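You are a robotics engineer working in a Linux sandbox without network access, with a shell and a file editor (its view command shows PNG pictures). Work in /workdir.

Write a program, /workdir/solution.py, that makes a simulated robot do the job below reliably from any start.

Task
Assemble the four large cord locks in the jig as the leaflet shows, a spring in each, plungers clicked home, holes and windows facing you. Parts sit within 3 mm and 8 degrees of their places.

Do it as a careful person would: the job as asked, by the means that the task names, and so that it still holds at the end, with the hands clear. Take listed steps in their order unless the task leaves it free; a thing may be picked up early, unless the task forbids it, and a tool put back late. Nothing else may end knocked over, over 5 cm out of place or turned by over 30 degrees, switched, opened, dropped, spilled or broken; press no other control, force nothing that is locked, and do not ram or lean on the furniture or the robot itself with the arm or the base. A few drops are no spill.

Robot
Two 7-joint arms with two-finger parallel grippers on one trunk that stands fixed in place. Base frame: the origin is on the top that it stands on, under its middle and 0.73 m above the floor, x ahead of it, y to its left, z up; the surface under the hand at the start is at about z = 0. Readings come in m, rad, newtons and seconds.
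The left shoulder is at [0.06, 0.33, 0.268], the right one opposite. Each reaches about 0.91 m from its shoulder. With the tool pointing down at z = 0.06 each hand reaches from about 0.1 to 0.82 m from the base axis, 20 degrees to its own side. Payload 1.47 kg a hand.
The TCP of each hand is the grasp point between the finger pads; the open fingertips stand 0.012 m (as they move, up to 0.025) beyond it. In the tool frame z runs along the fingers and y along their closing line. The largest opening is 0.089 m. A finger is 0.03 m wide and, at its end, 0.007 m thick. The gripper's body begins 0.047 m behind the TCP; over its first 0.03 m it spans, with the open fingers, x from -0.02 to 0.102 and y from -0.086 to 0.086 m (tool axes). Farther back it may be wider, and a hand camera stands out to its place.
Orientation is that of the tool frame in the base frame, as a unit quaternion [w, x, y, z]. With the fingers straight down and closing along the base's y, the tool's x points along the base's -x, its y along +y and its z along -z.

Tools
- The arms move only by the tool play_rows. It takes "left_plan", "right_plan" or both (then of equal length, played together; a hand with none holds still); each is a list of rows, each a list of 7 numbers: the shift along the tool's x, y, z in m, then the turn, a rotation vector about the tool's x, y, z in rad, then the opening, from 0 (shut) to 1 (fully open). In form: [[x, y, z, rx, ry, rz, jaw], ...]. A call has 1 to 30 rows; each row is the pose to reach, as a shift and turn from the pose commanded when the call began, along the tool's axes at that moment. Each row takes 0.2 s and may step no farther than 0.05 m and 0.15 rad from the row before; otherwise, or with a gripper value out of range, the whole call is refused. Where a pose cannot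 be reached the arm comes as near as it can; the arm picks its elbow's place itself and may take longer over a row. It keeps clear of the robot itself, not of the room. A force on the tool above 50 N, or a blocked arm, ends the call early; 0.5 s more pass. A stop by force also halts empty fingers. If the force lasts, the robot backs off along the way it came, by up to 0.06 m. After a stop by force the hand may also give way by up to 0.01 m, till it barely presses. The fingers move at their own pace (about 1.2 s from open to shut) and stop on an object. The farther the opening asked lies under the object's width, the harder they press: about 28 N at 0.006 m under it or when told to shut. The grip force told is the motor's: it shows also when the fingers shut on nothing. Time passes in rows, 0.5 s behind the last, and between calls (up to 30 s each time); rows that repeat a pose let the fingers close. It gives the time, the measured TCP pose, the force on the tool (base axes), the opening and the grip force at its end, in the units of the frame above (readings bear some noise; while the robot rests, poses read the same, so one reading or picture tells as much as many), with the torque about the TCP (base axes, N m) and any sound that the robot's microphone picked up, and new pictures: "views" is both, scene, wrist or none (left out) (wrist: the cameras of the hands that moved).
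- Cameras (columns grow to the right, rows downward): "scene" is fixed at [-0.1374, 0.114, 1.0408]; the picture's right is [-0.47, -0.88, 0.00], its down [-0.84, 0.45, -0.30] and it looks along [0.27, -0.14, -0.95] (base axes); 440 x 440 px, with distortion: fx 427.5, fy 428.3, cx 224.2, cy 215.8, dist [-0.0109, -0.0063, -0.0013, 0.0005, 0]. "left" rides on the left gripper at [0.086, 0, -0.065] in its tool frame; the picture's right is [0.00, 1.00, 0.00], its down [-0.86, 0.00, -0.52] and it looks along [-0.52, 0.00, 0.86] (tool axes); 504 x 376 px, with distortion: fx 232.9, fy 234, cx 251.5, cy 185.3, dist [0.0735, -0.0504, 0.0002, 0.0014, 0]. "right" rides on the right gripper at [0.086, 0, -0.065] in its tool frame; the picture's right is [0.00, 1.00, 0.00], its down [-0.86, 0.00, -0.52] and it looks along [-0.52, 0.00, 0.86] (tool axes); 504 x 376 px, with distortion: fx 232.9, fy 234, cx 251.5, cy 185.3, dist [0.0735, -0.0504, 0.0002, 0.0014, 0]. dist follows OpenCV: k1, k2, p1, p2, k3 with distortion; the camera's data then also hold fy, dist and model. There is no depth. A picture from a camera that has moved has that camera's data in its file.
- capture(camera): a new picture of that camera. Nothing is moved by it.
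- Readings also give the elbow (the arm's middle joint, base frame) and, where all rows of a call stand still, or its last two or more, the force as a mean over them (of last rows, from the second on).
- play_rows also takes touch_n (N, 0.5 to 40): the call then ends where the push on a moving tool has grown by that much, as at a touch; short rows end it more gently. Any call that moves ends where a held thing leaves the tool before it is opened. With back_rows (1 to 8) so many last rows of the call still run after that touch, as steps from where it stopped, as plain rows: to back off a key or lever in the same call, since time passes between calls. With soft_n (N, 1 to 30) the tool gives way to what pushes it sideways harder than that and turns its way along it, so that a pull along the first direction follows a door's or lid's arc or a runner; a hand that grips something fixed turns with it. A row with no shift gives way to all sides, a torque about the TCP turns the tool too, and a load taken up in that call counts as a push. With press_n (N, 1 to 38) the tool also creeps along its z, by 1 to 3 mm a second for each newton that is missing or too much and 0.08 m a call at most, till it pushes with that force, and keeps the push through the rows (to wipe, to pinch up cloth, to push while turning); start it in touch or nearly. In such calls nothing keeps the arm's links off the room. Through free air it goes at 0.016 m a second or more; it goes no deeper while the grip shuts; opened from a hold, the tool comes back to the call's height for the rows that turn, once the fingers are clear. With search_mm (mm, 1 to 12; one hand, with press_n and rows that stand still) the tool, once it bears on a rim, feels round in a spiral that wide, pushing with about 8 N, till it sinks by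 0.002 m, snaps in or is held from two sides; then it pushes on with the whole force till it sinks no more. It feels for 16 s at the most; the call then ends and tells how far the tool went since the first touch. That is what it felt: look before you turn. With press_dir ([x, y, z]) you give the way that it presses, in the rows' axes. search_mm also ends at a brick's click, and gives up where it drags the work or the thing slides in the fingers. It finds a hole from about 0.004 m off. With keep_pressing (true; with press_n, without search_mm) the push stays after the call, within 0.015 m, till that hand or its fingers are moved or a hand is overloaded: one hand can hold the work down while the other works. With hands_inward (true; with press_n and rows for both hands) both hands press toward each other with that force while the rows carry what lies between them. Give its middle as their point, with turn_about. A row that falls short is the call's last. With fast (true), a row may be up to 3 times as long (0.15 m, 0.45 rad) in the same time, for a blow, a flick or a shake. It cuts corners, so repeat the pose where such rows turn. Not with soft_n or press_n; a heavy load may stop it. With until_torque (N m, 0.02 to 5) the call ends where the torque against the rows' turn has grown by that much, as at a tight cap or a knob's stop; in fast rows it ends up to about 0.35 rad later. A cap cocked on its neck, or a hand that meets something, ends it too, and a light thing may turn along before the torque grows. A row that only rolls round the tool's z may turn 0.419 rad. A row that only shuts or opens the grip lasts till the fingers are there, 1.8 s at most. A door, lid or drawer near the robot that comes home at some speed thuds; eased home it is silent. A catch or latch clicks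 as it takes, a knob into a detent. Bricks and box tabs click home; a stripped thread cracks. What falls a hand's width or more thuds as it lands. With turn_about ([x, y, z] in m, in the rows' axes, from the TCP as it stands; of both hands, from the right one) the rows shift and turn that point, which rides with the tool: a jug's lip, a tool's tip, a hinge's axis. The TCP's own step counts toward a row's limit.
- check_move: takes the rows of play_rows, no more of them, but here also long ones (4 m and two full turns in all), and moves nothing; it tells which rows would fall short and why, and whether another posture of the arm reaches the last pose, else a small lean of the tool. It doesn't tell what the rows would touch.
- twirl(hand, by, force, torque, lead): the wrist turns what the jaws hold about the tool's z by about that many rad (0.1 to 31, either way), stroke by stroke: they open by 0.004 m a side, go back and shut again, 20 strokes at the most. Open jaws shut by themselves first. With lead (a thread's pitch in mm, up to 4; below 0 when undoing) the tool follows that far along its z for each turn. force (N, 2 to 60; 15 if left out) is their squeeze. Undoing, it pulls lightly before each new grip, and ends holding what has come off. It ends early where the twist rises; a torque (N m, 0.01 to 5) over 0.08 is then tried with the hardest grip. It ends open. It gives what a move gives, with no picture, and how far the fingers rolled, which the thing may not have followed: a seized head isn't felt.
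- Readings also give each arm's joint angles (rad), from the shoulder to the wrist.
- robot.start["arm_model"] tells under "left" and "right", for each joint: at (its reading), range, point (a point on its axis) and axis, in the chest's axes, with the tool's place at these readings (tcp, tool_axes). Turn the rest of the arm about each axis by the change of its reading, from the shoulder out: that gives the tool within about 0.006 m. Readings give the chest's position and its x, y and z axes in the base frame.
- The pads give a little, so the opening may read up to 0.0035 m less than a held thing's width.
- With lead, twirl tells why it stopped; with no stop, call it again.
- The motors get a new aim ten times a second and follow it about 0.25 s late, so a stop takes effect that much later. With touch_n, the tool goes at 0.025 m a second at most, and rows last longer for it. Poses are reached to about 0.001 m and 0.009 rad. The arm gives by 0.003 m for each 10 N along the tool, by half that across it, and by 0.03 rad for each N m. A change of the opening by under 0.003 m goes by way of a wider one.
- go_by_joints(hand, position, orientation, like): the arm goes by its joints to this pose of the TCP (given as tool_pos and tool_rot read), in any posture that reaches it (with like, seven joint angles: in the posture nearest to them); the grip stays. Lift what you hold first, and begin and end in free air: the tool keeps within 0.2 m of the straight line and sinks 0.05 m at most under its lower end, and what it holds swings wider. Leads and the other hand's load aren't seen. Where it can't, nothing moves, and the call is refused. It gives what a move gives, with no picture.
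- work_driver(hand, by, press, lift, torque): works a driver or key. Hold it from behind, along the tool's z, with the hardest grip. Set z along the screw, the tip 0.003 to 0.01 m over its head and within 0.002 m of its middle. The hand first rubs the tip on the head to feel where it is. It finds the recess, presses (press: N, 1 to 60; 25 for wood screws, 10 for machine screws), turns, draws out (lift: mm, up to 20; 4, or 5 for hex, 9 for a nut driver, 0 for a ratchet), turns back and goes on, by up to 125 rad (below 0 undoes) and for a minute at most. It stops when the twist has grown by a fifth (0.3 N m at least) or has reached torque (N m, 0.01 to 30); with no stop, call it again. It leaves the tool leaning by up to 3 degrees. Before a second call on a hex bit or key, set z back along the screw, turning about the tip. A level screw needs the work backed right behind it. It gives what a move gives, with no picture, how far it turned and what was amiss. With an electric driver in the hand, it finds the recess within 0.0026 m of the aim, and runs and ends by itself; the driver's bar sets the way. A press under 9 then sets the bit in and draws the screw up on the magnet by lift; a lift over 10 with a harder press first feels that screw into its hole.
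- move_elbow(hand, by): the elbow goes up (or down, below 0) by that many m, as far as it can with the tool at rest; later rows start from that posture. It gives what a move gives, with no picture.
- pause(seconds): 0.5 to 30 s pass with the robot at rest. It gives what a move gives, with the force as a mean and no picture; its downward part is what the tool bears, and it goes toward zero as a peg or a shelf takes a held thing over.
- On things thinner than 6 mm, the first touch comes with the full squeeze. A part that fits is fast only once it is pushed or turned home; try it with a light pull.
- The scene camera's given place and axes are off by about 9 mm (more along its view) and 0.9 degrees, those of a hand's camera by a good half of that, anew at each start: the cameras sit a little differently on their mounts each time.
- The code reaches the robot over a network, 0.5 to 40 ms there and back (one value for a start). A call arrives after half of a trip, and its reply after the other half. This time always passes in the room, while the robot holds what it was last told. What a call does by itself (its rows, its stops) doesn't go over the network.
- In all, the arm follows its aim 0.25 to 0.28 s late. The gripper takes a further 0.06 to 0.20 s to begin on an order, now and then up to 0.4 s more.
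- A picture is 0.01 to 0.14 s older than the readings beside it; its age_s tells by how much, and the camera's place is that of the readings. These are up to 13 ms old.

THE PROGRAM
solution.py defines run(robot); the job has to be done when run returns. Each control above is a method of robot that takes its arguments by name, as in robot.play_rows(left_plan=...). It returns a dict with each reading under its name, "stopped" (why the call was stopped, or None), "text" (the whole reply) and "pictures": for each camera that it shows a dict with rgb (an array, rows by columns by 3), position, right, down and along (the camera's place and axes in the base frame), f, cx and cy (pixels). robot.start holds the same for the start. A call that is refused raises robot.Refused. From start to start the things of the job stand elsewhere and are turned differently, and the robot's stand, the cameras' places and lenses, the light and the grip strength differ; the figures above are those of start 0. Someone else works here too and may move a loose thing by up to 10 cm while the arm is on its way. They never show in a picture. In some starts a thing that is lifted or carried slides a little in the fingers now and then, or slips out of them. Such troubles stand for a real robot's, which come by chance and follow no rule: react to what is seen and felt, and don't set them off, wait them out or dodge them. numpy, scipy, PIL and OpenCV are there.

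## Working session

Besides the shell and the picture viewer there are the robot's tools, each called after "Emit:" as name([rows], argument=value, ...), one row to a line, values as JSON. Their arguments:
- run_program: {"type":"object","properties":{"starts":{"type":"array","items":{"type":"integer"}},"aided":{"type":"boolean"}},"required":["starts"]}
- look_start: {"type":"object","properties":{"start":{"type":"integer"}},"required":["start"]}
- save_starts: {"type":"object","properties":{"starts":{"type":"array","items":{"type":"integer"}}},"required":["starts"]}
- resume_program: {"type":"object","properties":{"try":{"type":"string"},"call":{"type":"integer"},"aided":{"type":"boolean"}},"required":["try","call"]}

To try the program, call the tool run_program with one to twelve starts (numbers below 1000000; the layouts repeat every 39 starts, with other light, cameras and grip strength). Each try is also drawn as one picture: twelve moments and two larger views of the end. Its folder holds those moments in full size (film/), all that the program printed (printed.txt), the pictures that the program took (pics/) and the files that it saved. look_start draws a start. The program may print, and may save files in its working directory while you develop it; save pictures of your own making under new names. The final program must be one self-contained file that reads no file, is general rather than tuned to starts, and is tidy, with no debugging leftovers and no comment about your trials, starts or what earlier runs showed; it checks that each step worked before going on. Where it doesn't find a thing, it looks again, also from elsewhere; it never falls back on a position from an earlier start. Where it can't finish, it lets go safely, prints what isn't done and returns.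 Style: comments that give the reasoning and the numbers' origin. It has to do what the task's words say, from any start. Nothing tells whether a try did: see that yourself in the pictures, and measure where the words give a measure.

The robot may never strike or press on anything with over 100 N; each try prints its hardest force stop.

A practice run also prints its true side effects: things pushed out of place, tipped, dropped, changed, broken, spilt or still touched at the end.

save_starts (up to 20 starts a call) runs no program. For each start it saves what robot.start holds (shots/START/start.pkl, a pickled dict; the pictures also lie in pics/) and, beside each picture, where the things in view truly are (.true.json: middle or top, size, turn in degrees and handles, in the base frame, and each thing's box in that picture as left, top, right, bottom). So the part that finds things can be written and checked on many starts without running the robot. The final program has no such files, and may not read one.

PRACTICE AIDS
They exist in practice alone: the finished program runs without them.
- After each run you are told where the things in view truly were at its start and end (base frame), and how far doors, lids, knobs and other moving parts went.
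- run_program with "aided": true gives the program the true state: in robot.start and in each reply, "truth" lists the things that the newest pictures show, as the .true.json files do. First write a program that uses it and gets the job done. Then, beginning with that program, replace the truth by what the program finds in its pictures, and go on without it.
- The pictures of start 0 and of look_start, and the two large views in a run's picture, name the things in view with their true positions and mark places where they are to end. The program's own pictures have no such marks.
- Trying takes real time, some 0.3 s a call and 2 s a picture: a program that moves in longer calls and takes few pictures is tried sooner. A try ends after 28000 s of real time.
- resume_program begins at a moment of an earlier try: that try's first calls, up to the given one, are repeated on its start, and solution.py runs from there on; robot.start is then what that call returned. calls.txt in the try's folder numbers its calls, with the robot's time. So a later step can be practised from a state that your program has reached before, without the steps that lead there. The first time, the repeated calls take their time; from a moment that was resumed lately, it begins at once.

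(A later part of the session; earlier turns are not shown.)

```bash
cd /workdir && cat src/d_vision.py src/d_zcal.py src/e_bench.py
```

```text
# ---------------------------------------------------------------- finding the jig

def ring_response(field, radius):
    """At each pixel, how much of a circle of this radius (in pixels) the edges draw round it."""
    rows, columns = np.mgrid[-int(radius) - 2:int(radius) + 3, -int(radius) - 2:int(radius) + 3]
    weight = np.maximum(1 - np.abs(np.hypot(rows, columns) - radius), 0)
    kernel = weight / weight.sum() * np.exp(2j * np.arctan2(rows, columns))
    return cv2.filter2D(field[..., 0], -1, kernel.real) + cv2.filter2D(field[..., 1], -1, kernel.imag)


def plan_view(view, image, xs, ys, z):
    """The image as it would look from straight above if all were at height z; x runs down the rows."""
    return view.read(view.project(grid(xs, ys, [z])), image).reshape(len(xs), len(ys), *image.shape[2:])


def peaks(score, apart, floor):
    """Indices of the local maxima above `floor`, the highest first."""
    found = np.argwhere((score == ndimage.maximum_filter(score, apart)) & (score > floor))
    return found[np.argsort(-score[tuple(found.T)])]


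def nest_places(centres, yaws):
    across = (1.5 - np.arange(len(LOCK_COLOURS)))[:, None] * NEST_PITCH
    return centres[..., None, :] + across * heading(np.asarray(yaws) + np.pi / 2)[..., None, :]


def fit_nests(view, centre, yaw, reach):
    """Where, within `reach` of this guess, the picture draws four nests best: (score, centre, yaw)."""
    step = 1.5 * MM
    span = np.arange(-0.14, 0.14, step)
    plan = plan_view(view, view.logs, centre[0] + span, centre[1] + span, JIG_SIZE[2])
    rings = ring_response(edge_field(plan, 1.0, 0.02), (NEST_RADIUS - 0.7 * MM) / step)
    shifts = np.arange(-reach, reach, step)
    options = grid(shifts, shifts, [0.0], yaw + np.arange(-6, 6.1, 1) * DEG)
    cells = (nest_places(options[:, :3], options[:, 3])[..., :2] - span[0]) / step
    scores = np.sort(view.read(cells[..., ::-1], rings), axis=1)[:, :3].mean(1)  # the weakest three decide
    best = np.argmax(scores)
    return scores[best], centre + options[best, :3], options[best, 3]


def find_jig(view):
    """The jig's centre and yaw, or None. The yellow block is easy to spot; the nests tell its front."""
    step = 4 * MM
    xs, ys = np.arange(-0.2, 0.9, step), np.arange(-0.9, 0.9, step)
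    yellow = plan_view(view, view.logs[..., 1] - view.logs[..., 2], xs, ys, BLOCK_SIZE[2])
    window = grid(*[np.arange(-26, 27) * step] * 2, [0.0])

    def mean_over(yaw, ahead, left, half_length):
        inside = (np.abs(window @ turn(yaw * UP) - [ahead, left, 0])[:, :2] < [0.01, half_length]).all(1)
        return cv2.filter2D(yellow, -1, (inside / inside.sum()).reshape(53, 53))

    yaws = np.arange(0, 180, 5) * DEG
    contrast = np.array([
        np.minimum(*[mean_over(yaw, 0, side * 0.033, 0.033) for side in (-1, 1)])
        - np.max([mean_over(yaw, side * 0.033, 0, 0.066) for side in (-1, 1)]
                 + [mean_over(yaw, 0, side * 0.092, 0.008) for side in (-1, 1)], axis=0) for yaw in yaws])
    contrast *= view.in_frame(view.project(grid(xs, ys, [0.0]))).reshape(yellow.shape)
    fits = []
    for row, column in peaks(contrast.max(0), 15, 0.1)[:6]:
        for yaw in yaws[contrast[:, row, column].argmax()] + np.array([0, np.pi]):
            fits.append(fit_nests(view, np.array([xs[row], ys[column], 0]) - BLOCK_BEHIND_JIG * heading(yaw), yaw, 0.025))
    score, centre, yaw = max(fits, key=lambda fit: fit[0], default=(0, None, None))
    return (centre, wrap(yaw)) if score > 0.3 else None


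# ---------------------------------------------------------------- calibrating a hand camera

# Edges of a finger that stand out against the bench, measured in calibrated pictures: from, to (in mm:
# x as the tool's, y out from the pad's face, z from the fingertip), strokes, widest opening at which it shows.
FINGER_EDGES = [((15.9, 2.7, -2.7), (15.9, 6.4, -2.7), 4, 1), ((15.9, 7.2, -4.2), (15.9, 7.2, -12.7), 8, 1),
                ((8.4, 13.9, -15.4), (8.4, 13.9, -27), 10, 0.05), ((8.4, 9.7, -13.9), (8.4, 13.2, -13.9), 3, 0.03),
                ((-14.5, -0.4, -35), (-14.5, -0.4, -5), 14, 1), ((-11, -0.4, -1.85), (11, -0.4, -1.85), 10, 1)]


def finger_outline(opening):
    one = np.concatenate([line(a, b, count) for a, b, count, widest in FINGER_EDGES if opening < widest]) * MM
    one += [0, opening / 2, fingertip(opening)]
    return np.concatenate([one, one * [1, -1, 1]])


def jig_outline():
    """The top edges of the jig, its nests and the block, in the jig's frame."""
    corners = np.array([[0.5, 0.5, 1], [-0.5, 0.5, 1], [-0.5, -0.5, 1], [0.5, -0.5, 1]])
    nests = [circle(at_height(place, JIG_SIZE[2]), NEST_RADIUS, 24) for place in nest_places(np.zeros(3), 0.0)]
    return np.concatenate([polygon(corners * JIG_SIZE, 24), *nests,
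                           polygon(corners * BLOCK_SIZE, 16) + [BLOCK_BEHIND_JIG, 0, 0]])


MOUNT_SPREAD = np.array([4 * MM, 4 * MM, 6 * MM, 0.4 * DEG, 0.4 * DEG, 0.4 * DEG])  # from the description


def finger_traces(views, mount):
    for view in views:
        view.set_mount(mount)
    return [(view, *view.trace(view.from_tool(finger_outline(view.opening)))) for view in views]


def calibrate(views):
    """The camera's mounting error, from where the fingers show. It is exact near the fingers."""
    shifts = grid(np.arange(-12, 12.1, 1), np.arange(-12, 12.1, 1), np.arange(-20, 20.1, 2)) * MM
    scores = 0
    for view in views:
        view.set_mount(np.zeros(6))
        outline = view.from_tool(finger_outline(view.opening))[::2]
        scores += view.support(*view.trace(outline - (shifts @ view.axes.T)[:, None, None]), 1.4).mean(1)
    mount = fit_outlines(lambda x: finger_traces(views, x), np.r_[shifts[np.argmax(scores)], 0, 0, 0],
                         MOUNT_SPREAD * [1, 1, 1, 0.01, 0.01, 0.01], (3, 2, 1.5))
    finger_traces(views, mount)
    return mount


def fit_jig(views, mount, centre, yaw):
    """The camera's mounting error and the jig's centre and yaw, together, from views all round it."""
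    _, centre, yaw = max((fit_nests(view, centre, yaw, 0.035) for view in views), key=lambda fit: fit[0])
    outline = jig_outline()

    def trace(x):
        placed = outline @ turn(x[8] * UP).T + [x[6], x[7], 0]
        return finger_traces(views, x[:6])[:FINGERS] + [(view, *view.trace(placed)) for view in views]

    x = fit_outlines(trace, np.r_[mount, centre[:2], yaw], np.r_[MOUNT_SPREAD, 0.01, 0.01, 3 * DEG], (6, 5, 4, 3, 2, 2, 1.5))
    trace(x)
    return x[:6], np.r_[x[6:8], 0], x[8]
FINGERS = 9


# ---------------------------------------------------------------- the map of the bench

@dataclass(eq=False)
class Part:
    kind: Kind
    colour: str | None
    centre: np.ndarray
    axis: np.ndarray = field(default_factory=UP.copy)  # from its foot to its top
    yaw: float | None = None                            # of the cord hole or window, modulo 180 degrees

    def __str__(self):
        return f"{self.colour or 'steel'} {self.kind.name}"

    @property
    def upright(self):
        return self.axis[2] > np.cos(15 * DEG)

    def spot(self, height):
        """The point of its axis that lies this far above its foot."""
        return self.centre + (height - self.kind.height / 2) * self.axis

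    def balls(self):
        radius, height = self.kind.radius, self.kind.height
        heights = [height / 2] if self.kind is SHELL else np.linspace(radius / 2, height - radius / 2, 4)
        return np.array([[*self.spot(h), radius] for h in heights])


@dataclass(eq=False)
class Nest:
    number: int
    colour: str
    centre: np.ndarray
    parts: dict = field(default_factory=dict)  # what has been put in, by kind


class Bench:
    """Where the jig, the parts and the obstacles are. Obstacles are kept as balls (x, y, z, r)."""

    # The leaflet stands 0.16 m or more behind the jig, leaning back by 1 in 2. Cartons and spools
    # begin 0.26 m behind the jig, and all of it is lower than 0.29 m.
    LEAFLET_FOOT, LEAFLET_HALF_WIDTH, LEAFLET_SLOPE = 0.16, 0.215, 0.5
    STOCK_FRONT, STOCK_HEIGHT = 0.26, 0.29

    def __init__(self, centre, yaw):
        self.parts = []
        self.bumps = np.zeros((0, 4))  # things that the fingers met and no picture explained
        self.leaflet_foot = self.LEAFLET_FOOT
        self.nests = [Nest(i + 1, colour, centre) for i, colour in enumerate(LOCK_COLOURS)]
        self.place_jig(centre, yaw)

    def place_jig(self, centre, yaw):
        self.centre, self.yaw, self.axes = centre, yaw, turn(yaw * UP)
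        for i, nest in enumerate(self.nests):
            nest.centre = self.from_jig([0, (1.5 - i) * NEST_PITCH, 0])

    def from_jig(self, points):
        return self.centre + np.asarray(points) @ self.axes.T

    def to_jig(self, points):
        return (points - self.centre) @ self.axes

    def add(self, part):
        self.parts.append(part)
        ahead, left, _ = self.to_jig(part.centre)
        if abs(left) < self.LEAFLET_HALF_WIDTH:  # a part that is in sight is not under the leaflet
            self.leaflet_foot = max(self.leaflet_foot, min(ahead + 0.025, 0.2))

    def forget(self, part):
        self.parts = [other for other in self.parts if other is not part]

    def fixed_balls(self):
        def slab(size, ahead=0.0, left=0.0):
            x, y = (np.linspace(-s / 2, s / 2, int(s / 0.004) + 2) for s in size[:2])
            return grid(x + ahead, y + left, [size[2]], [0.0])

        tab = np.array([24, 22, 9]) * MM  # with the head of its bolt
        tab_middle = (JIG_SIZE[1] + tab[1]) / 2
        leaflet = grid([0.0], np.linspace(-1, 1, 22) * (self.LEAFLET_HALF_WIDTH - 0.01),
                       np.arange(0.04, 0.275, 0.02), [0.01])
        leaflet[:, 0] = self.leaflet_foot + 0.011 + self.LEAFLET_SLOPE * leaflet[:, 2]
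        balls = np.concatenate([slab(JIG_SIZE), slab(tab, left=tab_middle), slab(tab, left=-tab_middle),
                                slab(BLOCK_SIZE, ahead=BLOCK_BEHIND_JIG), leaflet])
        balls[:, :3] = self.from_jig(balls[:, :3])
        heights = np.arange(0.0, 0.3, 0.02)
        columns = [grid(base[:1], base[1:2], heights, [0.052]) for base in ARM_BASES.values()]
        flanges = [np.c_[base + 0.056 * heading(np.arange(40) * 9 * DEG) + 0.004 * UP, np.full(40, 0.008)]
                   for base in ARM_BASES.values()]
        pole = [grid([0.0], [0.0], heights, [0.025]), [[0, 0, 0, POLE_FOOT_RADIUS]],
                grid([0.03, 0.045, 0.06], [-0.014, 0, 0.014], [0.1], [0.016])]  # with its plate
        return np.concatenate([balls, *columns, *flanges, *pole])

    def clearance(self, poses, opening, ignoring=()):
        """The hand's distance from the nearest obstacle at each pose, counted up to 20 mm."""
        parts = self.parts + [part for nest in self.nests for part in nest.parts.values()]
        balls = np.concatenate([self.fixed_balls(), self.bumps]
                               + [part.balls() for part in parts if part not in ignoring])
        corners, axes, limit = hand_corners(poses, opening), tool_axes(poses), 0.02
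        local = self.to_jig(corners)
        to_stock = np.maximum(self.STOCK_FRONT - local[..., 0], local[..., 2] - self.STOCK_HEIGHT)
        gap = np.minimum(np.minimum(to_stock, local[..., 2]).min(1), limit)
        for (low, high), box in zip(hand_boxes(opening), np.split(corners, corners.shape[1] // 8, axis=1)):
            reach = limit + balls[:, 3:]
            near = balls[((balls[:, :3] > box.min((0, 1)) - reach) & (balls[:, :3] < box.max((0, 1)) + reach)).all(1)]
            if len(near):
                inside = (near[:, :3] - poses[:, None, :3]) @ axes
                outside = np.linalg.norm(inside - np.clip(inside, low, high), axis=-1)
                gap = np.minimum(gap, (outside - near[:, 3]).min(1))
        return gap

    def hides(self, camera, points):
        """Is the jig or the robot in the line of sight?"""
        jig = np.array([[[-0.5, -0.5, 0], [0.5, 0.5, 1]]]) * JIG_SIZE
        robot = [[base - [0.05, 0.05, 0], base + [0.05, 0.05, 0.3]] for base in ARM_BASES.values()]
        robot += [[[-0.04, -0.04, 0], [0.04, 0.04, 0.1]], [[-0.1, -0.03, 0.09], [0.075, 0.03, 0.11]]]
        return (crosses_boxes(self.to_jig(camera), self.to_jig(points), jig)
                | crosses_boxes(camera, points, np.array(robot)))

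    def is_open_bench(self, points, margin=0.0):
        """Could a loose part be here, this far from the jig, the block, the leaflet and the robot?"""
        ahead, left, _ = np.moveaxis(np.abs(self.to_jig(points)), -1, 0)
        behind = self.to_jig(points)[..., 0]
        taken = (ahead < JIG_SIZE[0] / 2 + margin) & (left < JIG_SIZE[1] / 2 + margin)
        taken |= (ahead < 0.011 + margin) & (left < JIG_SIZE[1] / 2 + 0.02 + margin)
        taken |= (np.abs(behind - BLOCK_BEHIND_JIG) < BLOCK_SIZE[0] / 2 + margin) & (left < BLOCK_SIZE[1] / 2 + margin)
        taken |= behind > np.where(left < self.LEAFLET_HALF_WIDTH, 0.19, self.STOCK_FRONT) - margin
        taken |= level_distance(points, np.zeros(3)) < POLE_FOOT_RADIUS + margin
        for base in ARM_BASES.values():
            taken |= level_distance(points, base) < ARM_FOOT_RADIUS + margin
        return ~taken
```

```bash
cd /workdir && cat src/f_arm.py
```

```text
# ---------------------------------------------------------------- moving an arm

class Setback(Exception):
    """A step did not work out; it may be tried again."""


CLEAR_HEIGHT = 0.056  # 10 mm above a finished lock, the tallest thing in the work area
ROW_SHIFT, ROW_TURN = 0.045, 0.14  # just under the limits for one row
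CARRY_SHIFT = 0.025                # slower with a part, so that one that slips out does not roll far


class Arm:
    """One arm. Rows are relative to the pose last commanded, so that pose is kept here."""

    def __init__(self, robot, side):
        self.robot, self.side, self.base = robot, side, ARM_BASES[side]
        model = robot.start["arm_model"][side]
        self.roll_sense = -np.sign(np.dot(model["axis"][6], model["tool_axes"][2]))
        self.mount = None          # the camera's mounting error, once it has been measured
        self.bias = np.zeros(3)    # from the told TCP to the one that the camera's place implies
        self.held = None
        self.note(robot.start)
        self.jaw = min(self.opening, MAX_OPENING)
        self.take_measured_pose()

    def note(self, reply):
        self.reply = reply
        told = np.array(reply[f"{self.side}_tool_pos"])
        if self.side in reply["pictures"]:
            self.bias = View(reply["pictures"][self.side]).tool_place - told
        self.place = told + self.bias
        self.axes = Rotation.from_quat(np.roll(reply[f"{self.side}_tool_rot"], -1)).as_matrix()
        self.opening = reply[f"{self.side}_opening"]

    def take_measured_pose(self):
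        """After a stop the robot commands the pose that it has come to."""
        self.pose = pose_of(self.place, self.axes)
        middle = bearing(self.place - self.base) + np.pi + self.roll_sense * self.reply[f"{self.side}_joint angles"][6]
        self.pose[3] = middle + wrap(self.pose[3] - middle)
        self.aim_axes, self.trim = self.axes, np.zeros(3)

    def unwrapped(self, poses):
        """The wrist cannot turn the camera past the side of the arm's own base: count yaw from there."""
        azimuth = bearing(poses[..., :3] - self.base)
        poses = poses.copy()
        poses[..., 3] = azimuth + (poses[..., 3] - azimuth) % (2 * np.pi)
        return poses

    def may_reach(self, poses):
        """A quick guess at reach; check_move has the last word."""
        wrist = poses[:, :3] - 0.25 * tool_axes(poses)[..., 2] - self.base
        stretch = np.linalg.norm(wrist - 0.268 * UP, axis=1)
        facing = np.abs(wrap(poses[:, 3] - bearing(poses[:, :3] - self.base)))
        return (level_distance(wrist, np.zeros(3)) > 0.165) & (stretch < 0.71) & (facing > 22 * DEG)

    def effort(self, poses):
        """Roughly the number of rows that it takes to get to these poses."""
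        change = self.unwrapped(poses) - self.pose
        return np.maximum(np.linalg.norm(change[:, :3], axis=1) / ROW_SHIFT,
                          np.linalg.norm(change[:, 3:], axis=1) / ROW_TURN)

    # Paths are arrays of poses, one to a row.

    def leg(self, start, end, swing=False):
        """A straight leg, or one that swings round the base. It ends gently: a hard stop overshoots by 3 mm."""
        ends = np.array([start, end])
        length = np.linalg.norm(end[:3] - start[:3])
        if swing:
            radius, azimuth = level_distance(ends, self.base), bearing(ends[:, :3] - self.base)
            ends[:, 0], ends[:, 1] = radius, azimuth
            length = np.linalg.norm((ends[1, :3] - ends[0, :3]) * [1, radius.max(), 1])
        rows = max(length / (CARRY_SHIFT if self.held else ROW_SHIFT), np.linalg.norm(end[3:] - start[3:]) / ROW_TURN)
        if rows < 1e-4:
            return np.zeros((0, 5))
        steps = np.r_[0.4, np.ones(int(np.ceil(max(rows - 1.4, 0)))), 0.55, 0.28, 0.12, 0.05]
        path = ends[0] + (np.cumsum(steps) / steps.sum())[:, None] * (ends[1] - ends[0])
        if swing:
            path[:, :2] = (self.base + path[:, :1] * heading(path[:, 1]))[:, :2]
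        return path

    def route(self, goal, bench, opening):
        """A path to `goal` that is clear of obstacles, or None: up, across (by way of a detour), down."""
        goal = self.unwrapped(goal)
        height = CLEAR_HEIGHT + (self.held.hang if self.held else 0)
        start, end = raised(np.array([self.pose, goal]), opening, height)
        if self.effort(goal[None])[0] < 1:
            start, end = self.pose, goal
        margin = min(8 * MM, bench.clearance(np.array([start, end]), opening).min() - 1 * MM)

        azimuths = bearing(np.array([start, end])[:, :3] - self.base)
        options = grid([0.2, 0.28, 0.36, 0.44], np.linspace(azimuths.min() - 0.4, azimuths.max() + 0.4, 7),
                       [max(start[2], end[2]), 0.33], np.linspace(start[3], end[3], 3), [0.0])
        vias = np.c_[(self.base + options[:, :1] * heading(options[:, 1]))[:, :2], options[:, 2:]]
        vias = vias[np.abs(vias[:, 3] - options[:, 1] - np.pi) < np.pi - 20 * DEG]
        detour = np.linalg.norm(vias[:, :3] - start[:3], axis=1) + np.linalg.norm(vias[:, :3] - end[:3], axis=1)
        for stops in itertools.chain([[start, end]], ([start, via, end] for via in vias[np.argsort(detour)])):
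            across = np.concatenate([self.leg(a, b, swing=True) for a, b in zip(stops, stops[1:])] + [[end]])
            between = np.concatenate([across, (across[1:] + across[:-1]) / 2])
            if bench.clearance(between, opening).min() >= margin:
                return np.concatenate([self.leg(self.pose, start), across, self.leg(end, goal)])
        return None

    def plan(self, path):
        shifts = (path[:, :3] - self.pose[:3]) @ self.aim_axes
        turns = turn_vector(self.aim_axes.T @ tool_axes(path))
        for i in range(1, len(turns)):  # past half a turn, keep counting the same way round
            if np.linalg.norm(turns[i] - turns[i - 1]) > np.pi:
                turns[i] -= 2 * np.pi * unit(turns[i])
        return {f"{self.side}_plan": np.c_[shifts, turns, np.full(len(path), self.jaw / MAX_OPENING)].tolist()}

    def can_follow(self, path):
        sparse = path[np.unique(np.linspace(0, len(path) - 1, 30).round().astype(int))]
        return "every row is in reach" in self.robot.check_move(**self.plan(sparse))

    def follow(self, path, look=False, **options):
        """Play the path, with a picture at its end if asked; False if it was stopped or fell short."""
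        pieces = np.array_split(path, -(-len(path) // 30))
        for piece in pieces:
            views = "wrist" if look and piece is pieces[-1] else "none"
            self.note(self.robot.play_rows(**self.plan(piece), views=views, **options))
            self.pose, self.aim_axes = piece[-1].copy(), tool_axes(piece[-1])
            astray = (np.linalg.norm(self.place - self.pose[:3]) > 8 * MM
                      or np.linalg.norm(turn_vector(self.axes.T @ self.aim_axes)) > 3 * DEG)
            if self.reply["stopped"] or astray:
                self.take_measured_pose()
                return False
        return True

    def straight(self, goal, **options):
        """A short straight move. With touch_n the robot goes slowly by itself, so it needs no easing."""
        goal = shifted(goal, self.trim)
        goal[3] = self.pose[3] + wrap(goal[3] - self.pose[3])
        if "touch_n" in options:
            rows = max(np.linalg.norm(goal[:3] - self.pose[:3]) / 0.005, np.linalg.norm(goal[3:] - self.pose[3:]) / ROW_TURN)
            return self.follow(np.linspace(self.pose, goal, int(rows) + 2)[1:], **options)
        return self.follow(np.array([*self.leg(self.pose, goal), goal]), **options)

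    def learn_trim(self):
        """A move ends about 0.5 mm off at random; what goes beyond that stays, and can be aimed off."""
        error = self.pose[:3] - self.trim - self.place
        self.trim = self.trim + error * np.maximum(0.3, 1 - 0.7 * MM / (np.abs(error) + 1e-9))

    def set_jaw(self, opening, look=False):
        self.jaw = min(opening, MAX_OPENING)
        self.follow(self.pose[None], look)

    def view(self):
        """The picture that came with the last move, or else a new one."""
        if self.side not in self.reply["pictures"]:
            self.follow(self.pose[None], look=True)
        return View(self.reply["pictures"][self.side], self.mount, self.opening)
```

```bash
cd /workdir && cat src/g_job.py; cat build.py; cat dev/log.py; cat dev/stub.py
```

```text
# ---------------------------------------------------------------- the job

@dataclass
class Held:
    """A part in the fingers, in the tool frame."""
    part: Part
    centre: np.ndarray
    axis: np.ndarray
    yaw: float | None  # of its hole, from the hand's yaw

    @property
    def hang(self):
        kind = self.part.kind
        return kind.grip_height - kind.grip_depth

    @property
    def upright_pitch(self):
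        return np.arctan2(-self.axis[0], -self.axis[2])


LOOK_HEIGHT = 0.031    # the fingertips pass over the jig and over any loose part
GRASP_ROOM = 8 * MM    # opening beyond a part's width: several times the error of aim
GENTLE_TOUCH = 3.5     # N; the force reading's noise is about 0.7 N


class Job:
    def __init__(self, robot):
        self.robot = robot
        self.arms = [Arm(robot, side) for side in ARM_BASES]
        self.main = self.bench = None
        self.cells = self.unseen = None
        self.outlooks, self.search_rounds = {}, 0

    # ---- getting about

    def travel(self, arm, goals, opening=None, below=None):
        """Go to the first of the goals that is in reach (with its pose `below`) and look; tell which, or None."""
        for other in self.arms:
            if other is not arm:
                self.park(other)
        return self.move(arm, goals, opening, below, look=True)

    def move(self, arm, goals, opening=None, below=None, look=False):
        opening = arm.jaw if opening is None else opening
        refused = np.zeros((0, 5))
        for i, goal in enumerate(arm.unwrapped(goals)):
            if (np.abs(refused - goal) < [0.025, 0.025, 0.025, 25 * DEG, 5 * DEG]).all(1).any():
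                continue
            path = arm.route(goal, self.bench, max(opening, arm.opening))
            if path is not None:
                beyond = [] if below is None else [np.r_[below[i, :3], goal[3:]]]
                if arm.can_follow(np.array([*path, *beyond, goal])):
                    arm.jaw, arm.trim = opening, np.zeros(3)
                    if not arm.follow(np.array([*path, goal]), look):
                        raise Setback(f"the {arm.side} arm was stopped on its way")
                    arm.learn_trim()
                    return i
            refused = np.vstack([refused, goal])
            if len(refused) >= 10:
                break
        return None

    def park(self, arm):
        """High up and well to its own side, where it is out of the other arm's way."""
        outward = np.sign(arm.base[1])
        if outward * arm.place[1] > 0.5 and arm.place[2] > 0.24:
            return
        options = grid(outward * np.array([60, 45, 75]) * DEG, np.arange(12) * 30 * DEG)
        places = arm.base + 0.32 * heading(options[:, 0]) + 0.33 * UP
        goals = np.c_[places, options[:, 1], np.zeros(len(options))]
        goals = goals[arm.may_reach(goals)]
        self.move(arm, goals[np.argsort(arm.effort(goals))])

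    def usable(self, arm, poses, opening, room, ignoring=()):
        usable = arm.may_reach(poses)
        if usable.any():
            usable[usable] = self.bench.clearance(poses[usable], opening, ignoring) >= room
        return usable

    # ---- the jig

    def locate_jig(self):
        found = find_jig(View(self.robot.start["pictures"]["scene"]))
        self.bench = Bench(*found)
        self.arms.sort(key=lambda arm: level_distance(arm.base, self.bench.centre))
        self.main = arm = self.arms[0]
        views = []
        for yaw, opening in ((90, MAX_OPENING), (0, 0.045), (180, 0.02), (270, MAX_OPENING)):
            yaws = self.bench.yaw + (yaw + np.array([0, 20, -20, 40, -40])) * DEG
            goals = poses_holding(self.bench.centre, np.array([0.02, 0, 0.11]), yaws, 0.0)
            if self.travel(arm, goals[self.usable(arm, goals, opening, 10 * MM)], opening) is not None:
                views.append(arm.view())
        arm.mount = calibrate(views)
        self.bench.place_jig(*fit_jig(views, self.bench))
        self.lay_out_search()
        for view in views:
            self.update_map(view)

    # ---- finding parts

    def lay_out_search(self):
        """Cells of bench to look at, and for each arm the poses that would show them."""
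        bench, half = self.bench, JIG_SIZE[:2] / 2 + 5 * MM
        local = np.concatenate([grid(np.arange(-0.32, 0.26, 0.02), np.arange(-0.46, 0.47, 0.02), [0.005]),
                                grid([-half[0], half[0]], np.linspace(-half[1], half[1], 12), [0.005])])
        local = local[bench.is_open_bench(bench.from_jig(local))]
        self.cells = bench.from_jig(local)
        # Parts lie within an arm's length of the jig; the strip beyond is for strays.
        self.unseen = np.where((np.abs(local[:, :2]) < [0.24, 0.37]).all(1), 1.0, 0.1 * self.search_rounds)
        # Each new round looks from lower down, and from other places.
        height, phase = (0.14, 0.11, 0.09)[min(self.search_rounds, 2)], 0.37 * self.search_rounds % 1
        self.search_rounds += 1
        for arm in self.arms:
            options = np.concatenate([grid([radius], np.arange(-2.2 + phase * 0.07 / radius, 2.2, 0.07 / radius),
                                           (np.arange(8) + phase) * 45 * DEG)
                                      for radius in np.arange(0.17, 0.7, 0.075)])
            places = arm.base + options[:, :1] * heading(options[:, 1]) + height * UP
            poses = np.c_[places, options[:, 1] + options[:, 2], np.zeros(len(options))]
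            poses = poses[(np.abs(bench.to_jig(places)[:, :2]) < [0.3, 0.42]).all(1)]
            poses = poses[self.usable(arm, poses, MAX_OPENING, 15 * MM)]
            self.outlooks[arm] = poses, np.array([self.cells_shown(pose) for pose in poses]).reshape(-1, len(self.cells))

    def cells_shown(self, pose):
        """With the fingers down and open, the camera shows the bench well in this rectangle."""
        camera = camera_places(pose[None])[0]
        ahead, left = ((self.cells - camera) @ turn(pose[3] * UP))[:, :2].T / camera[2]
        shown = (ahead > -0.05) & (ahead < 0.75) & (np.abs(left) < 0.8)
        shown[shown] = ~self.bench.hides(camera, self.cells[shown])
        return shown

    def look_somewhere_new(self):
        for arm in self.arms:
            poses, shown = self.outlooks[arm]
            gain = shown @ self.unseen
            # The other arm is only called out for what the main one cannot show.
            order = np.argsort(-gain / (1 + arm.effort(poses) / 60))
            order = order[gain[order] > 1.9]
            chosen = self.travel(arm, poses[order], MAX_OPENING) if len(order) else None
            if chosen is not None:
                self.unseen[shown[order[chosen]]] = 0
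                self.update_map(self.look(arm))
                return True
        return False

    def look(self, arm):
        view = arm.view()
        if arm.mount is None:
            arm.mount = calibrate([view])
            view.set_mount(arm.mount)
        return view

    def update_map(self, view):
        for part in spot_parts(view, self.bench):
            if all(level_distance(part.centre, known.centre) > 15 * MM for known in self.bench.parts):
                self.bench.add(part)

    def lost(self, part):
        """It is not where it was thought to be: the bench round there is the first place to look."""
        self.bench.forget(part)
        distance = level_distance(self.cells, part.centre)
        self.unseen = np.maximum(self.unseen, np.where(distance < 0.13, 10.0, np.where(distance < 0.25, 1.0, 0.0)))

    def find(self, kind, colour):
        while True:
            matches = [part for part in self.bench.parts if (part.kind, part.colour) == (kind, colour)]
            if matches:
                return min(matches, key=lambda part: level_distance(part.centre, self.bench.centre))
            if not self.look_somewhere_new():
                if self.search_rounds >= 2:
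                    raise Setback(f"no {colour or 'steel'} {kind.name} is to be seen")
                self.lay_out_search()

    def inspect(self, part, prefer):
        """Look at a part from close by, if possible along the yaw `prefer`, modulo 180 degrees."""
        # Elevation, distance and pitch; the low ones show a hole best, the others fit in tight places.
        stances = np.array([[30, 85, 38], [36, 115, 25], [62, 115, 0], [50, 135, 0], [32, 140, 25], [38, 175, 0]])
        options = grid(np.arange(len(stances)), (prefer or 0) + np.arange(24) * 15 * DEG)
        (elevation, distance, pitch), yaw = (stances[options[:, 0].astype(int)] * [DEG, MM, DEG]).T, options[:, 1]
        cameras = part.centre + distance[:, None] * (np.sin(elevation)[:, None] * UP - np.cos(elevation)[:, None] * heading(yaw))
        opening = 2 * part.kind.radius + 0.03
        poses = raised(poses_holding(cameras, MOUNT_PLACE, yaw, pitch), opening, LOOK_HEIGHT)
        cost = 400 * distance + (0 if prefer is None else np.abs(wrap(yaw - prefer, np.pi)) / DEG)
        for arm in self.arms:
            good = self.usable(arm, poses, opening, 6 * MM) & self.in_sight(poses, opening, part)
            goals = poses[good][np.argsort((cost + arm.effort(poses))[good])]
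            if len(goals) and self.travel(arm, goals, opening) is not None:
                return self.measure(arm, part)
        self.bench.forget(part)
        raise Setback(f"no hand can get a look at the {part}")

    def in_sight(self, poses, opening, part):
        foot = at_height(part.centre, 3 * MM)
        return would_see(poses, opening, part.centre) & ~self.bench.hides(camera_places(poses), foot)

    def measure(self, arm, part):
        view = self.look(arm)
        found = measure_part(part, view, self.bench)
        if not found:
            self.lost(part)
        self.update_map(view)
        if not found:
            raise Setback(f"the {part} is not where it was")
        return view

    # ---- picking up and setting down

    def grasps(self, arm, part, for_jig):
        """Poses in which the arm could grip the part, the best first."""
        kind, width = part.kind, 2 * part.kind.radius
        options = grid((part.yaw or 0) + np.arange(36) * 10 * DEG,
                       np.array([0] if for_jig else [0, 15, 25, 33, -20, -35]) * DEG,
                       np.array([0, 3, -3, 6, -6, 9, -9, 12, -12]) * MM)
        yaw, pitch, offset = options.T
        askew = np.zeros(len(yaw)) if part.yaw is None else np.abs(wrap(yaw - part.yaw, np.pi))
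        local = np.c_[offset, 0 * offset, np.full(len(yaw), fingertip(width) - kind.grip_depth)]
        poses = poses_holding(part.spot(kind.grip_height), local, yaw, pitch)
        # For the jig, a window has to show between the fingers; pads on a shell's holes would twist it.
        good = arm.may_reach(poses) & (askew <= (21 if for_jig and kind is PLUNGER else 61 if kind is SHELL else 90) * DEG)
        if not good.any():
            return poses[good]
        room = np.zeros(len(poses))
        room[good] = self.bench.clearance(poses[good], width + GRASP_ROOM, [part])
        good &= room >= (2.5 if for_jig else 0.7) * MM
        cost = (arm.effort(poses) / 10 + np.abs(offset) / (2 * MM) + np.abs(pitch) / (8 * DEG) + askew / (10 * DEG)
                + 3 * np.maximum(4 - room / MM, 0) + 2 * ~self.in_sight(raised(poses, width, LOOK_HEIGHT), width, part))
        return poses[good][np.argsort(cost[good])]

    def pick(self, arm, part, grasps):
        """Grip the part and lift it. False if none of the grasps is in reach."""
        width = 2 * part.kind.radius
        opening = width + GRASP_ROOM
        if not len(grasps):
            return False
        hovers = raised(grasps, opening, LOOK_HEIGHT)
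        tight = self.bench.clearance(hovers, opening) < 5 * MM
        hovers[tight] = raised(grasps[tight], opening, CLEAR_HEIGHT)
        chosen = self.travel(arm, hovers, opening, below=grasps)
        if chosen is None:
            return False
        before = part.centre
        if self.in_sight(hovers[[chosen]], opening, part)[0]:
            self.measure(arm, part)
        if np.linalg.norm(part.centre - before) > 4 * MM:
            raise Setback(f"the {part} has moved")
        self.close_on(arm, part, shifted(grasps[chosen], part.centre - before))
        self.bench.forget(part)
        return True

    def close_on(self, arm, part, grasp):
        width = 2 * part.kind.radius
        if not arm.straight(grasp, touch_n=GENTLE_TOUCH) and arm.place[2] > grasp[2] + 2 * MM:
            self.lift(arm)
            raise Setback(f"the fingers met something beside the {part}")
        arm.set_jaw(part.kind.squeeze_to)
        centre = (part.centre - arm.place) @ arm.axes * [1, 0, 1]  # the fingers centre it between them
        arm.held = Held(part, centre, part.axis @ arm.axes, None if part.yaw is None else wrap(part.yaw - arm.pose[3], np.pi))

    def lift(self, arm):
        arm.straight(raised(arm.pose, arm.opening, CLEAR_HEIGHT + (arm.held.hang if arm.held else 0)))

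    def let_go(self, arm):
        """Open a little; the part is then where the hand had it."""
        held, arm.held = arm.held, None
        part = held.part
        part.centre, part.axis = arm.place + arm.axes @ held.centre, arm.axes @ held.axis
        part.yaw = None if held.yaw is None else arm.pose[3] + held.yaw
        arm.set_jaw(2 * part.kind.radius + GRASP_ROOM)
        return part

    def set_down(self, arm):
        """Stand the held part on a free spot where the main hand can take it from any side."""
        bench, held = self.bench, arm.held
        spots = bench.from_jig(grid(np.arange(-0.18, 0.08, 0.02), np.arange(-0.3, 0.31, 0.02), [0.0]))
        reach = level_distance(spots, self.main.base)
        free = bench.is_open_bench(spots, 0.04) & (reach > 0.22) & (reach < 0.58) & (level_distance(spots, np.zeros(3)) > 0.18)
        free &= level_distance(spots, self.arms[1].base) > 0.26
        for part in bench.parts:
            free &= level_distance(spots, part.centre) > 0.05
        spots = spots[free][np.argsort(level_distance(spots[free], arm.place))][:40]
        options = grid(np.arange(len(spots)), arm.pose[3] + np.arange(12) * 30 * DEG)
        centres = spots[options[:, 0].astype(int)] + (bench.centre[2] + held.part.kind.height / 2) * UP * [0, 0, 1]
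        poses = poses_holding(centres, held.centre, options[:, 1], held.upright_pitch)
        poses = poses[self.usable(arm, poses, arm.opening + GRASP_ROOM, 0.5 * MM)]
        poses = poses[np.argsort(arm.effort(poses) + level_distance(poses, arm.place) / 0.02)]
        chosen = self.travel(arm, raised(poses, arm.opening, CLEAR_HEIGHT + held.hang), below=poses)
        if chosen is None:
            raise Setback("there is no free spot in reach")
        arm.straight(poses[chosen], touch_n=GENTLE_TOUCH)
        bench.add(self.let_go(arm))
        self.lift(arm)

    def fetch(self, kind, colour):
        """End with such a part upright in the main hand. An awkward one is first moved into the open."""
        part = self.find(kind, colour)
        for _ in range(4):
            self.inspect(part, part.yaw)
            if kind is PLUNGER and abs(wrap(self.main.pose[3] - part.yaw, np.pi)) > 25 * DEG:
                self.inspect(part, part.yaw)
            if self.pick(self.main, part, self.grasps(self.main, part, for_jig=True)):
                return
            for arm in self.arms:
                if self.pick(arm, part, self.grasps(arm, part, for_jig=False)):
                    self.set_down(arm)
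                    break
            else:
                break
        raise Setback(f"the {part} cannot be gripped where it is")

    # ---- work in the jig

    def bring_over(self, target, foot_height):
        """Hold the part just over `target`, its hole along the jig's front-to-back line. Returns that pose."""
        arm, held = self.main, self.main.held

        def poses():
            yaws = self.bench.yaw - (held.yaw or 0) + np.array([np.pi, 0])
            return poses_holding(at_height(target, foot_height + held.part.kind.height / 2), held.centre, yaws, 0.0)

        options = np.flatnonzero(self.usable(arm, poses(), arm.opening, 1 * MM))
        chosen = self.travel(arm, poses()[options])
        if chosen is None:
            raise Setback("the nest is out of reach")
        if not measure_held(held, self.look(arm)):
            raise Setback(f"the {held.part} is no longer in the fingers")
        pose = poses()[options[chosen]]
        return pose

    def look_at_nest(self, nest):
        arm = self.main
        arm.straight(raised(arm.pose, arm.jaw, CLEAR_HEIGHT), look=True)
        return self.look(arm)

    def seat_shell(self, nest):
        arm, top = self.main, nest.centre[2] + JIG_SIZE[2]
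        self.fetch(SHELL, nest.colour)
        over = self.bring_over(nest.centre, top + 6 * MM)
        arm.straight(raised(shifted(over, -0.03 * UP), arm.opening, top + 0.7 * MM), touch_n=GENTLE_TOUCH)
        shell = self.let_go(arm)
        shell.centre = nest.centre + (FOOT_IN_JIG[SHELL] + SHELL.height / 2) * UP
        nest.parts[SHELL] = shell
        measure_part(shell, self.look_at_nest(nest), self.bench)

    def drop_spring(self, nest):
        arm, rim = self.main, nest.centre[2] + SHELL_TOP
        self.fetch(SPRING, None)
        over = self.bring_over(nest.parts[SHELL].centre, rim + 5 * MM)
        arm.straight(raised(shifted(over, -0.03 * UP), arm.opening, rim + 0.7 * MM), touch_n=GENTLE_TOUCH)
        nest.parts[SPRING] = self.let_go(arm)
        yaws = arm.pose[3] + np.array([0, 30, -30, 60, -60, 180]) * DEG
        goals = raised(poses_holding(at_height(nest.centre, rim + 0.085), MOUNT_PLACE, yaws, 0.0), arm.opening, CLEAR_HEIGHT)
        self.travel(arm, goals[self.usable(arm, goals, arm.opening, 8 * MM)])
        self.look(arm)

    def click_plunger(self, nest):
        arm, rim = self.main, nest.centre[2] + SHELL_TOP
        self.fetch(PLUNGER, nest.colour)
        gap = 4 * MM
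        over = self.bring_over(nest.parts[SHELL].centre, rim + gap)
        travel = gap + SHELL_TOP - FOOT_IN_JIG[PLUNGER]
        arm.straight(shifted(over, -(gap + 5 * MM) * UP), touch_n=GENTLE_TOUCH)
        arm.straight(shifted(over, -(travel + 4 * MM) * UP), touch_n=9)
        nest.parts[PLUNGER] = plunger = self.let_go(arm)
        arm.jaw = 2 * SHELL.radius + GRASP_ROOM
        measure_part(plunger, self.look_at_nest(nest), self.bench)

    def assemble(self):
        self.locate_jig()
        setbacks = 0
        for kind, step in ((SHELL, self.seat_shell), (SPRING, self.drop_spring), (PLUNGER, self.click_plunger)):
            for nest in self.bench.nests:
                while kind not in nest.parts:
                    try:
                        step(nest)
                    except Setback as setback:
                        print("setback:", setback)
                        setbacks += 1
                        if setbacks > 5:
                            return
                        for arm in self.arms:
                            if arm.held:
                                self.lost(self.let_go(arm))
        self.park(self.main)


def run(robot):
    Job(robot).assemble()
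import sys,glob
mode=sys.argv[1] if len(sys.argv)>1 else 'dev'
s=''.join(open(f).read() for f in sorted(glob.glob('src/*.py')))
if mode=='stub': s+=open('dev/stub.py').read()
for extra in sys.argv[2:]: s+=open(extra).read()
if mode!='final': s+=open('dev/log.py').read()
compile(s,'solution.py','exec'); open('solution.py','w').write(s); print(mode,len(s.splitlines()),'lines')


# ================= development shim: logging =================
import pickle, sys, time, traceback
np.set_printoptions(suppress=True, precision=4, linewidth=200)
_view_init = View.__init__
def _vi(self, picture, *a, **k):
    _view_init(self, picture, *a, **k); self.picture = picture
View.__init__ = _vi
LOG = []; POSES = []; LIMIT = globals().get('LIMIT', 1100)
def _stack():
    f = sys._getframe(2); names = []; loc = {}
    while f is not None and f.f_code.co_name != 'run':
        n = f.f_code.co_name
        if n not in ('follow', 'call', '<genexpr>', '<listcomp>', 'assemble'): names.append(n)
        for k in ('part', 'nest', 'arm'):
            if k in f.f_locals and k not in loc: loc[k] = f.f_locals[k]
        f = f.f_back
    return names[::-1], loc
def lock_truth(reply):
    return [t for t in reply.get('truth', []) if 'lock ' in t['name'] and 'leaflet' not in t['name']]
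class Spy:
    def __init__(s, robot):
        s.r = robot; s.start = robot.start; s.Refused = robot.Refused; s.n = 0; s.t0 = time.time(); s.job = None
        for c, p in s.start['pictures'].items(): p['truth'] = s.start.get('truth', [])
    def __getattr__(s, name):
        def call(**kw):
            if time.time() - s.t0 > LIMIT: raise SystemExit
            t = time.time(); rep = getattr(s.r, name)(**kw); s.n += 1
            names, loc = _stack(); side = 'left' if 'left_plan' in kw else 'right'
            head = f"{s.n} [{t-s.t0:.0f}+{time.time()-t:.1f}] {'/'.join(names)}"
            if name == 'check_move':
                if 'every row is in reach' not in rep: print(head, side, 'REFUSED', [v[:150] for k, v in rep.items() if 'short' in k])
                return rep
            extra = {k: (v[:90] if isinstance(v, str) else v) for k, v in rep.items() if v and (k in ('stopped', 'heard') or 'short' in k)}
            if name == 'play_rows':
                R = Rotation.from_quat(np.roll(rep[side + '_tool_rot'], -1)).as_matrix(); p = pose_of(rep[side + '_tool_pos'], R)
                POSES.append((side, p, rep[side + '_joint angles'], rep[side + '_elbow']))
                print(head, f"t{rep['t']:.0f}", side[0], len(kw[side + '_plan']), (p[:3] * 1000).round(1), (wrap(p[3:]) / DEG).round(1), 'o', rep[side + '_opening'], 'F', rep[side + '_wrist_force'], extra or '')
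            else: print(head, name, extra or '')
            for c, p in rep.get('pictures', {}).items():
                p['truth'] = rep.get('truth', [])
                arm = next((a for a in s.job.arms if a.side == c), None); b = s.job.bench
                part = loc.get('part') or (arm and arm.held and arm.held.part)
                LOG.append(dict(n=s.n, tag='/'.join(names), cam=c, pic=p, opening=rep.get(c + '_opening', 0), mount=arm and arm.mount, jig=b and (b.centre, b.yaw),
                                part=part and (part.kind.name, part.colour, part.centre.copy(), part.yaw, part.axis.copy()), nest=loc.get('nest') and loc['nest'].number,
                                held=arm and arm.held and (arm.held.centre.copy(), arm.held.yaw, arm.held.axis.copy())))
                if arm and rep.get('truth'):
                    v = View(p); near = [t for t in lock_truth(rep) if np.linalg.norm(np.subtract(t['centre'], v.tool_place)[:2]) < 0.02 or (part and level_distance(t['centre'], part.centre) < 0.02 and not arm.held)]
                    print('     #%d' % (len(LOG) - 1), '; '.join(f"{t['name'].split()[-1]} {t['centre']} y{t['yaw']:.0f} t{t['tilt']}" + (f" tool{(v.to_tool(np.array(t['centre']))*1000).round(1)}" if arm.held else '') for t in near), f'held{(arm.held.centre*1000).round(1)}' if arm.held else '')
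            return rep
        return call
_Job_init = Job.__init__
def _ji(self, robot, *a):
    robot.job = self; _Job_init(self, robot, *a)
Job.__init__ = _ji
_run = run
def run(robot):
    try: _run(Spy(robot))
    except SystemExit: print('WATCHDOG')
    except Exception: traceback.print_exc(file=sys.stdout); raise
    finally: pickle.dump(LOG, open('log.pkl', 'wb')); pickle.dump(POSES, open('poses.pkl', 'wb'))


# ================= development shim: perception from the truth =================
KINDS = {'shell': SHELL, 'spring': SPRING, 'plunger': PLUNGER}
def _truth(view): return [t for t in view.picture['truth'] if 'lock ' in t['name'] and 'leaflet' not in t['name']]
def calibrate(views): return np.zeros(6)
def fit_jig(views, bench):
    for view in views:
        for t in view.picture['truth']:
            if t['name'] == 'spring block':
                yaw = bench.yaw + wrap((t['yaw'] + 90) * DEG - bench.yaw, np.pi)
                return at_height(t['centre'], 0) - 0.095 * heading(yaw), yaw
    return bench.centre, bench.yaw
def _colour(view, t):
    if 'spring' in t['name']: return None
    c = np.array(t['centre']); r = t['size'][0] / 2; px = view.project(c); R = r * 233 / np.linalg.norm(c - view.place)
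    g = grid(np.linspace(-1, 1, 21), np.linspace(-1, 1, 21)); w = view.read(px + g[np.hypot(*g.T) < 0.75] * R)
    return 'beige' if np.percentile(w[:, 1], 60) > 0.55 * np.median(view.rgb[:200, :, 1]) and np.median(w[:, 0] / (w[:, 2] + 5)) > 1.15 else 'black'
def spot_parts(view, bench):
    out = []
    for t in _truth(view):
        c = np.array(t['centre'])
        if c[2] < 0.016 and view.in_frame(view.project(c), 25) and np.linalg.norm(c - view.place) < 0.31 and view.project(c)[1] < 205 and not bench.hides(view.place, c[None])[0]:
            out.append(Part(KINDS[t['name'].split()[-1]], _colour(view, t), c)); print('     spot', out[-1], c)
    return out
def measure_part(part, view, bench):
    T = [t for t in _truth(view) if part.kind.name in t['name'] and level_distance(t['centre'], part.centre) < 0.012]
    if not T: return False
    t = T[0]
    if part.colour != _colour(view, t): print('     COLOUR', part.colour, '->', _colour(view, t))
    if part.colour != _colour(view, t) and t['centre'][2] < 0.016 and part.yaw is None: return False
    part.centre = np.array(t['centre']); part.yaw = None if part.kind is SPRING else (t['yaw'] + 90) * DEG
    if t['tilt'] > 20: print('     LYING', t)
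    return True
def measure_held(held, view):
    T = [t for t in _truth(view) if held.part.kind.name in t['name'] and np.linalg.norm(view.to_tool(np.array(t['centre'])) - held.centre) < 0.015]
    if not T: return view.opening > held.part.kind.squeeze_to + 0.001
    c = view.to_tool(np.array(T[0]['centre'])) * [1, 0, 1]
    if np.abs(c - held.centre).max() > 0.0015: held.centre = c
    if held.yaw is not None:
        yaw = wrap((T[0]['yaw'] + 90) * DEG - pose_of(view.tool_place, view.tool_axes)[3], np.pi); print('     yaw in hand', round(held.yaw / DEG, 1), '->', round(yaw / DEG, 1)); held.yaw = yaw
    return True
```

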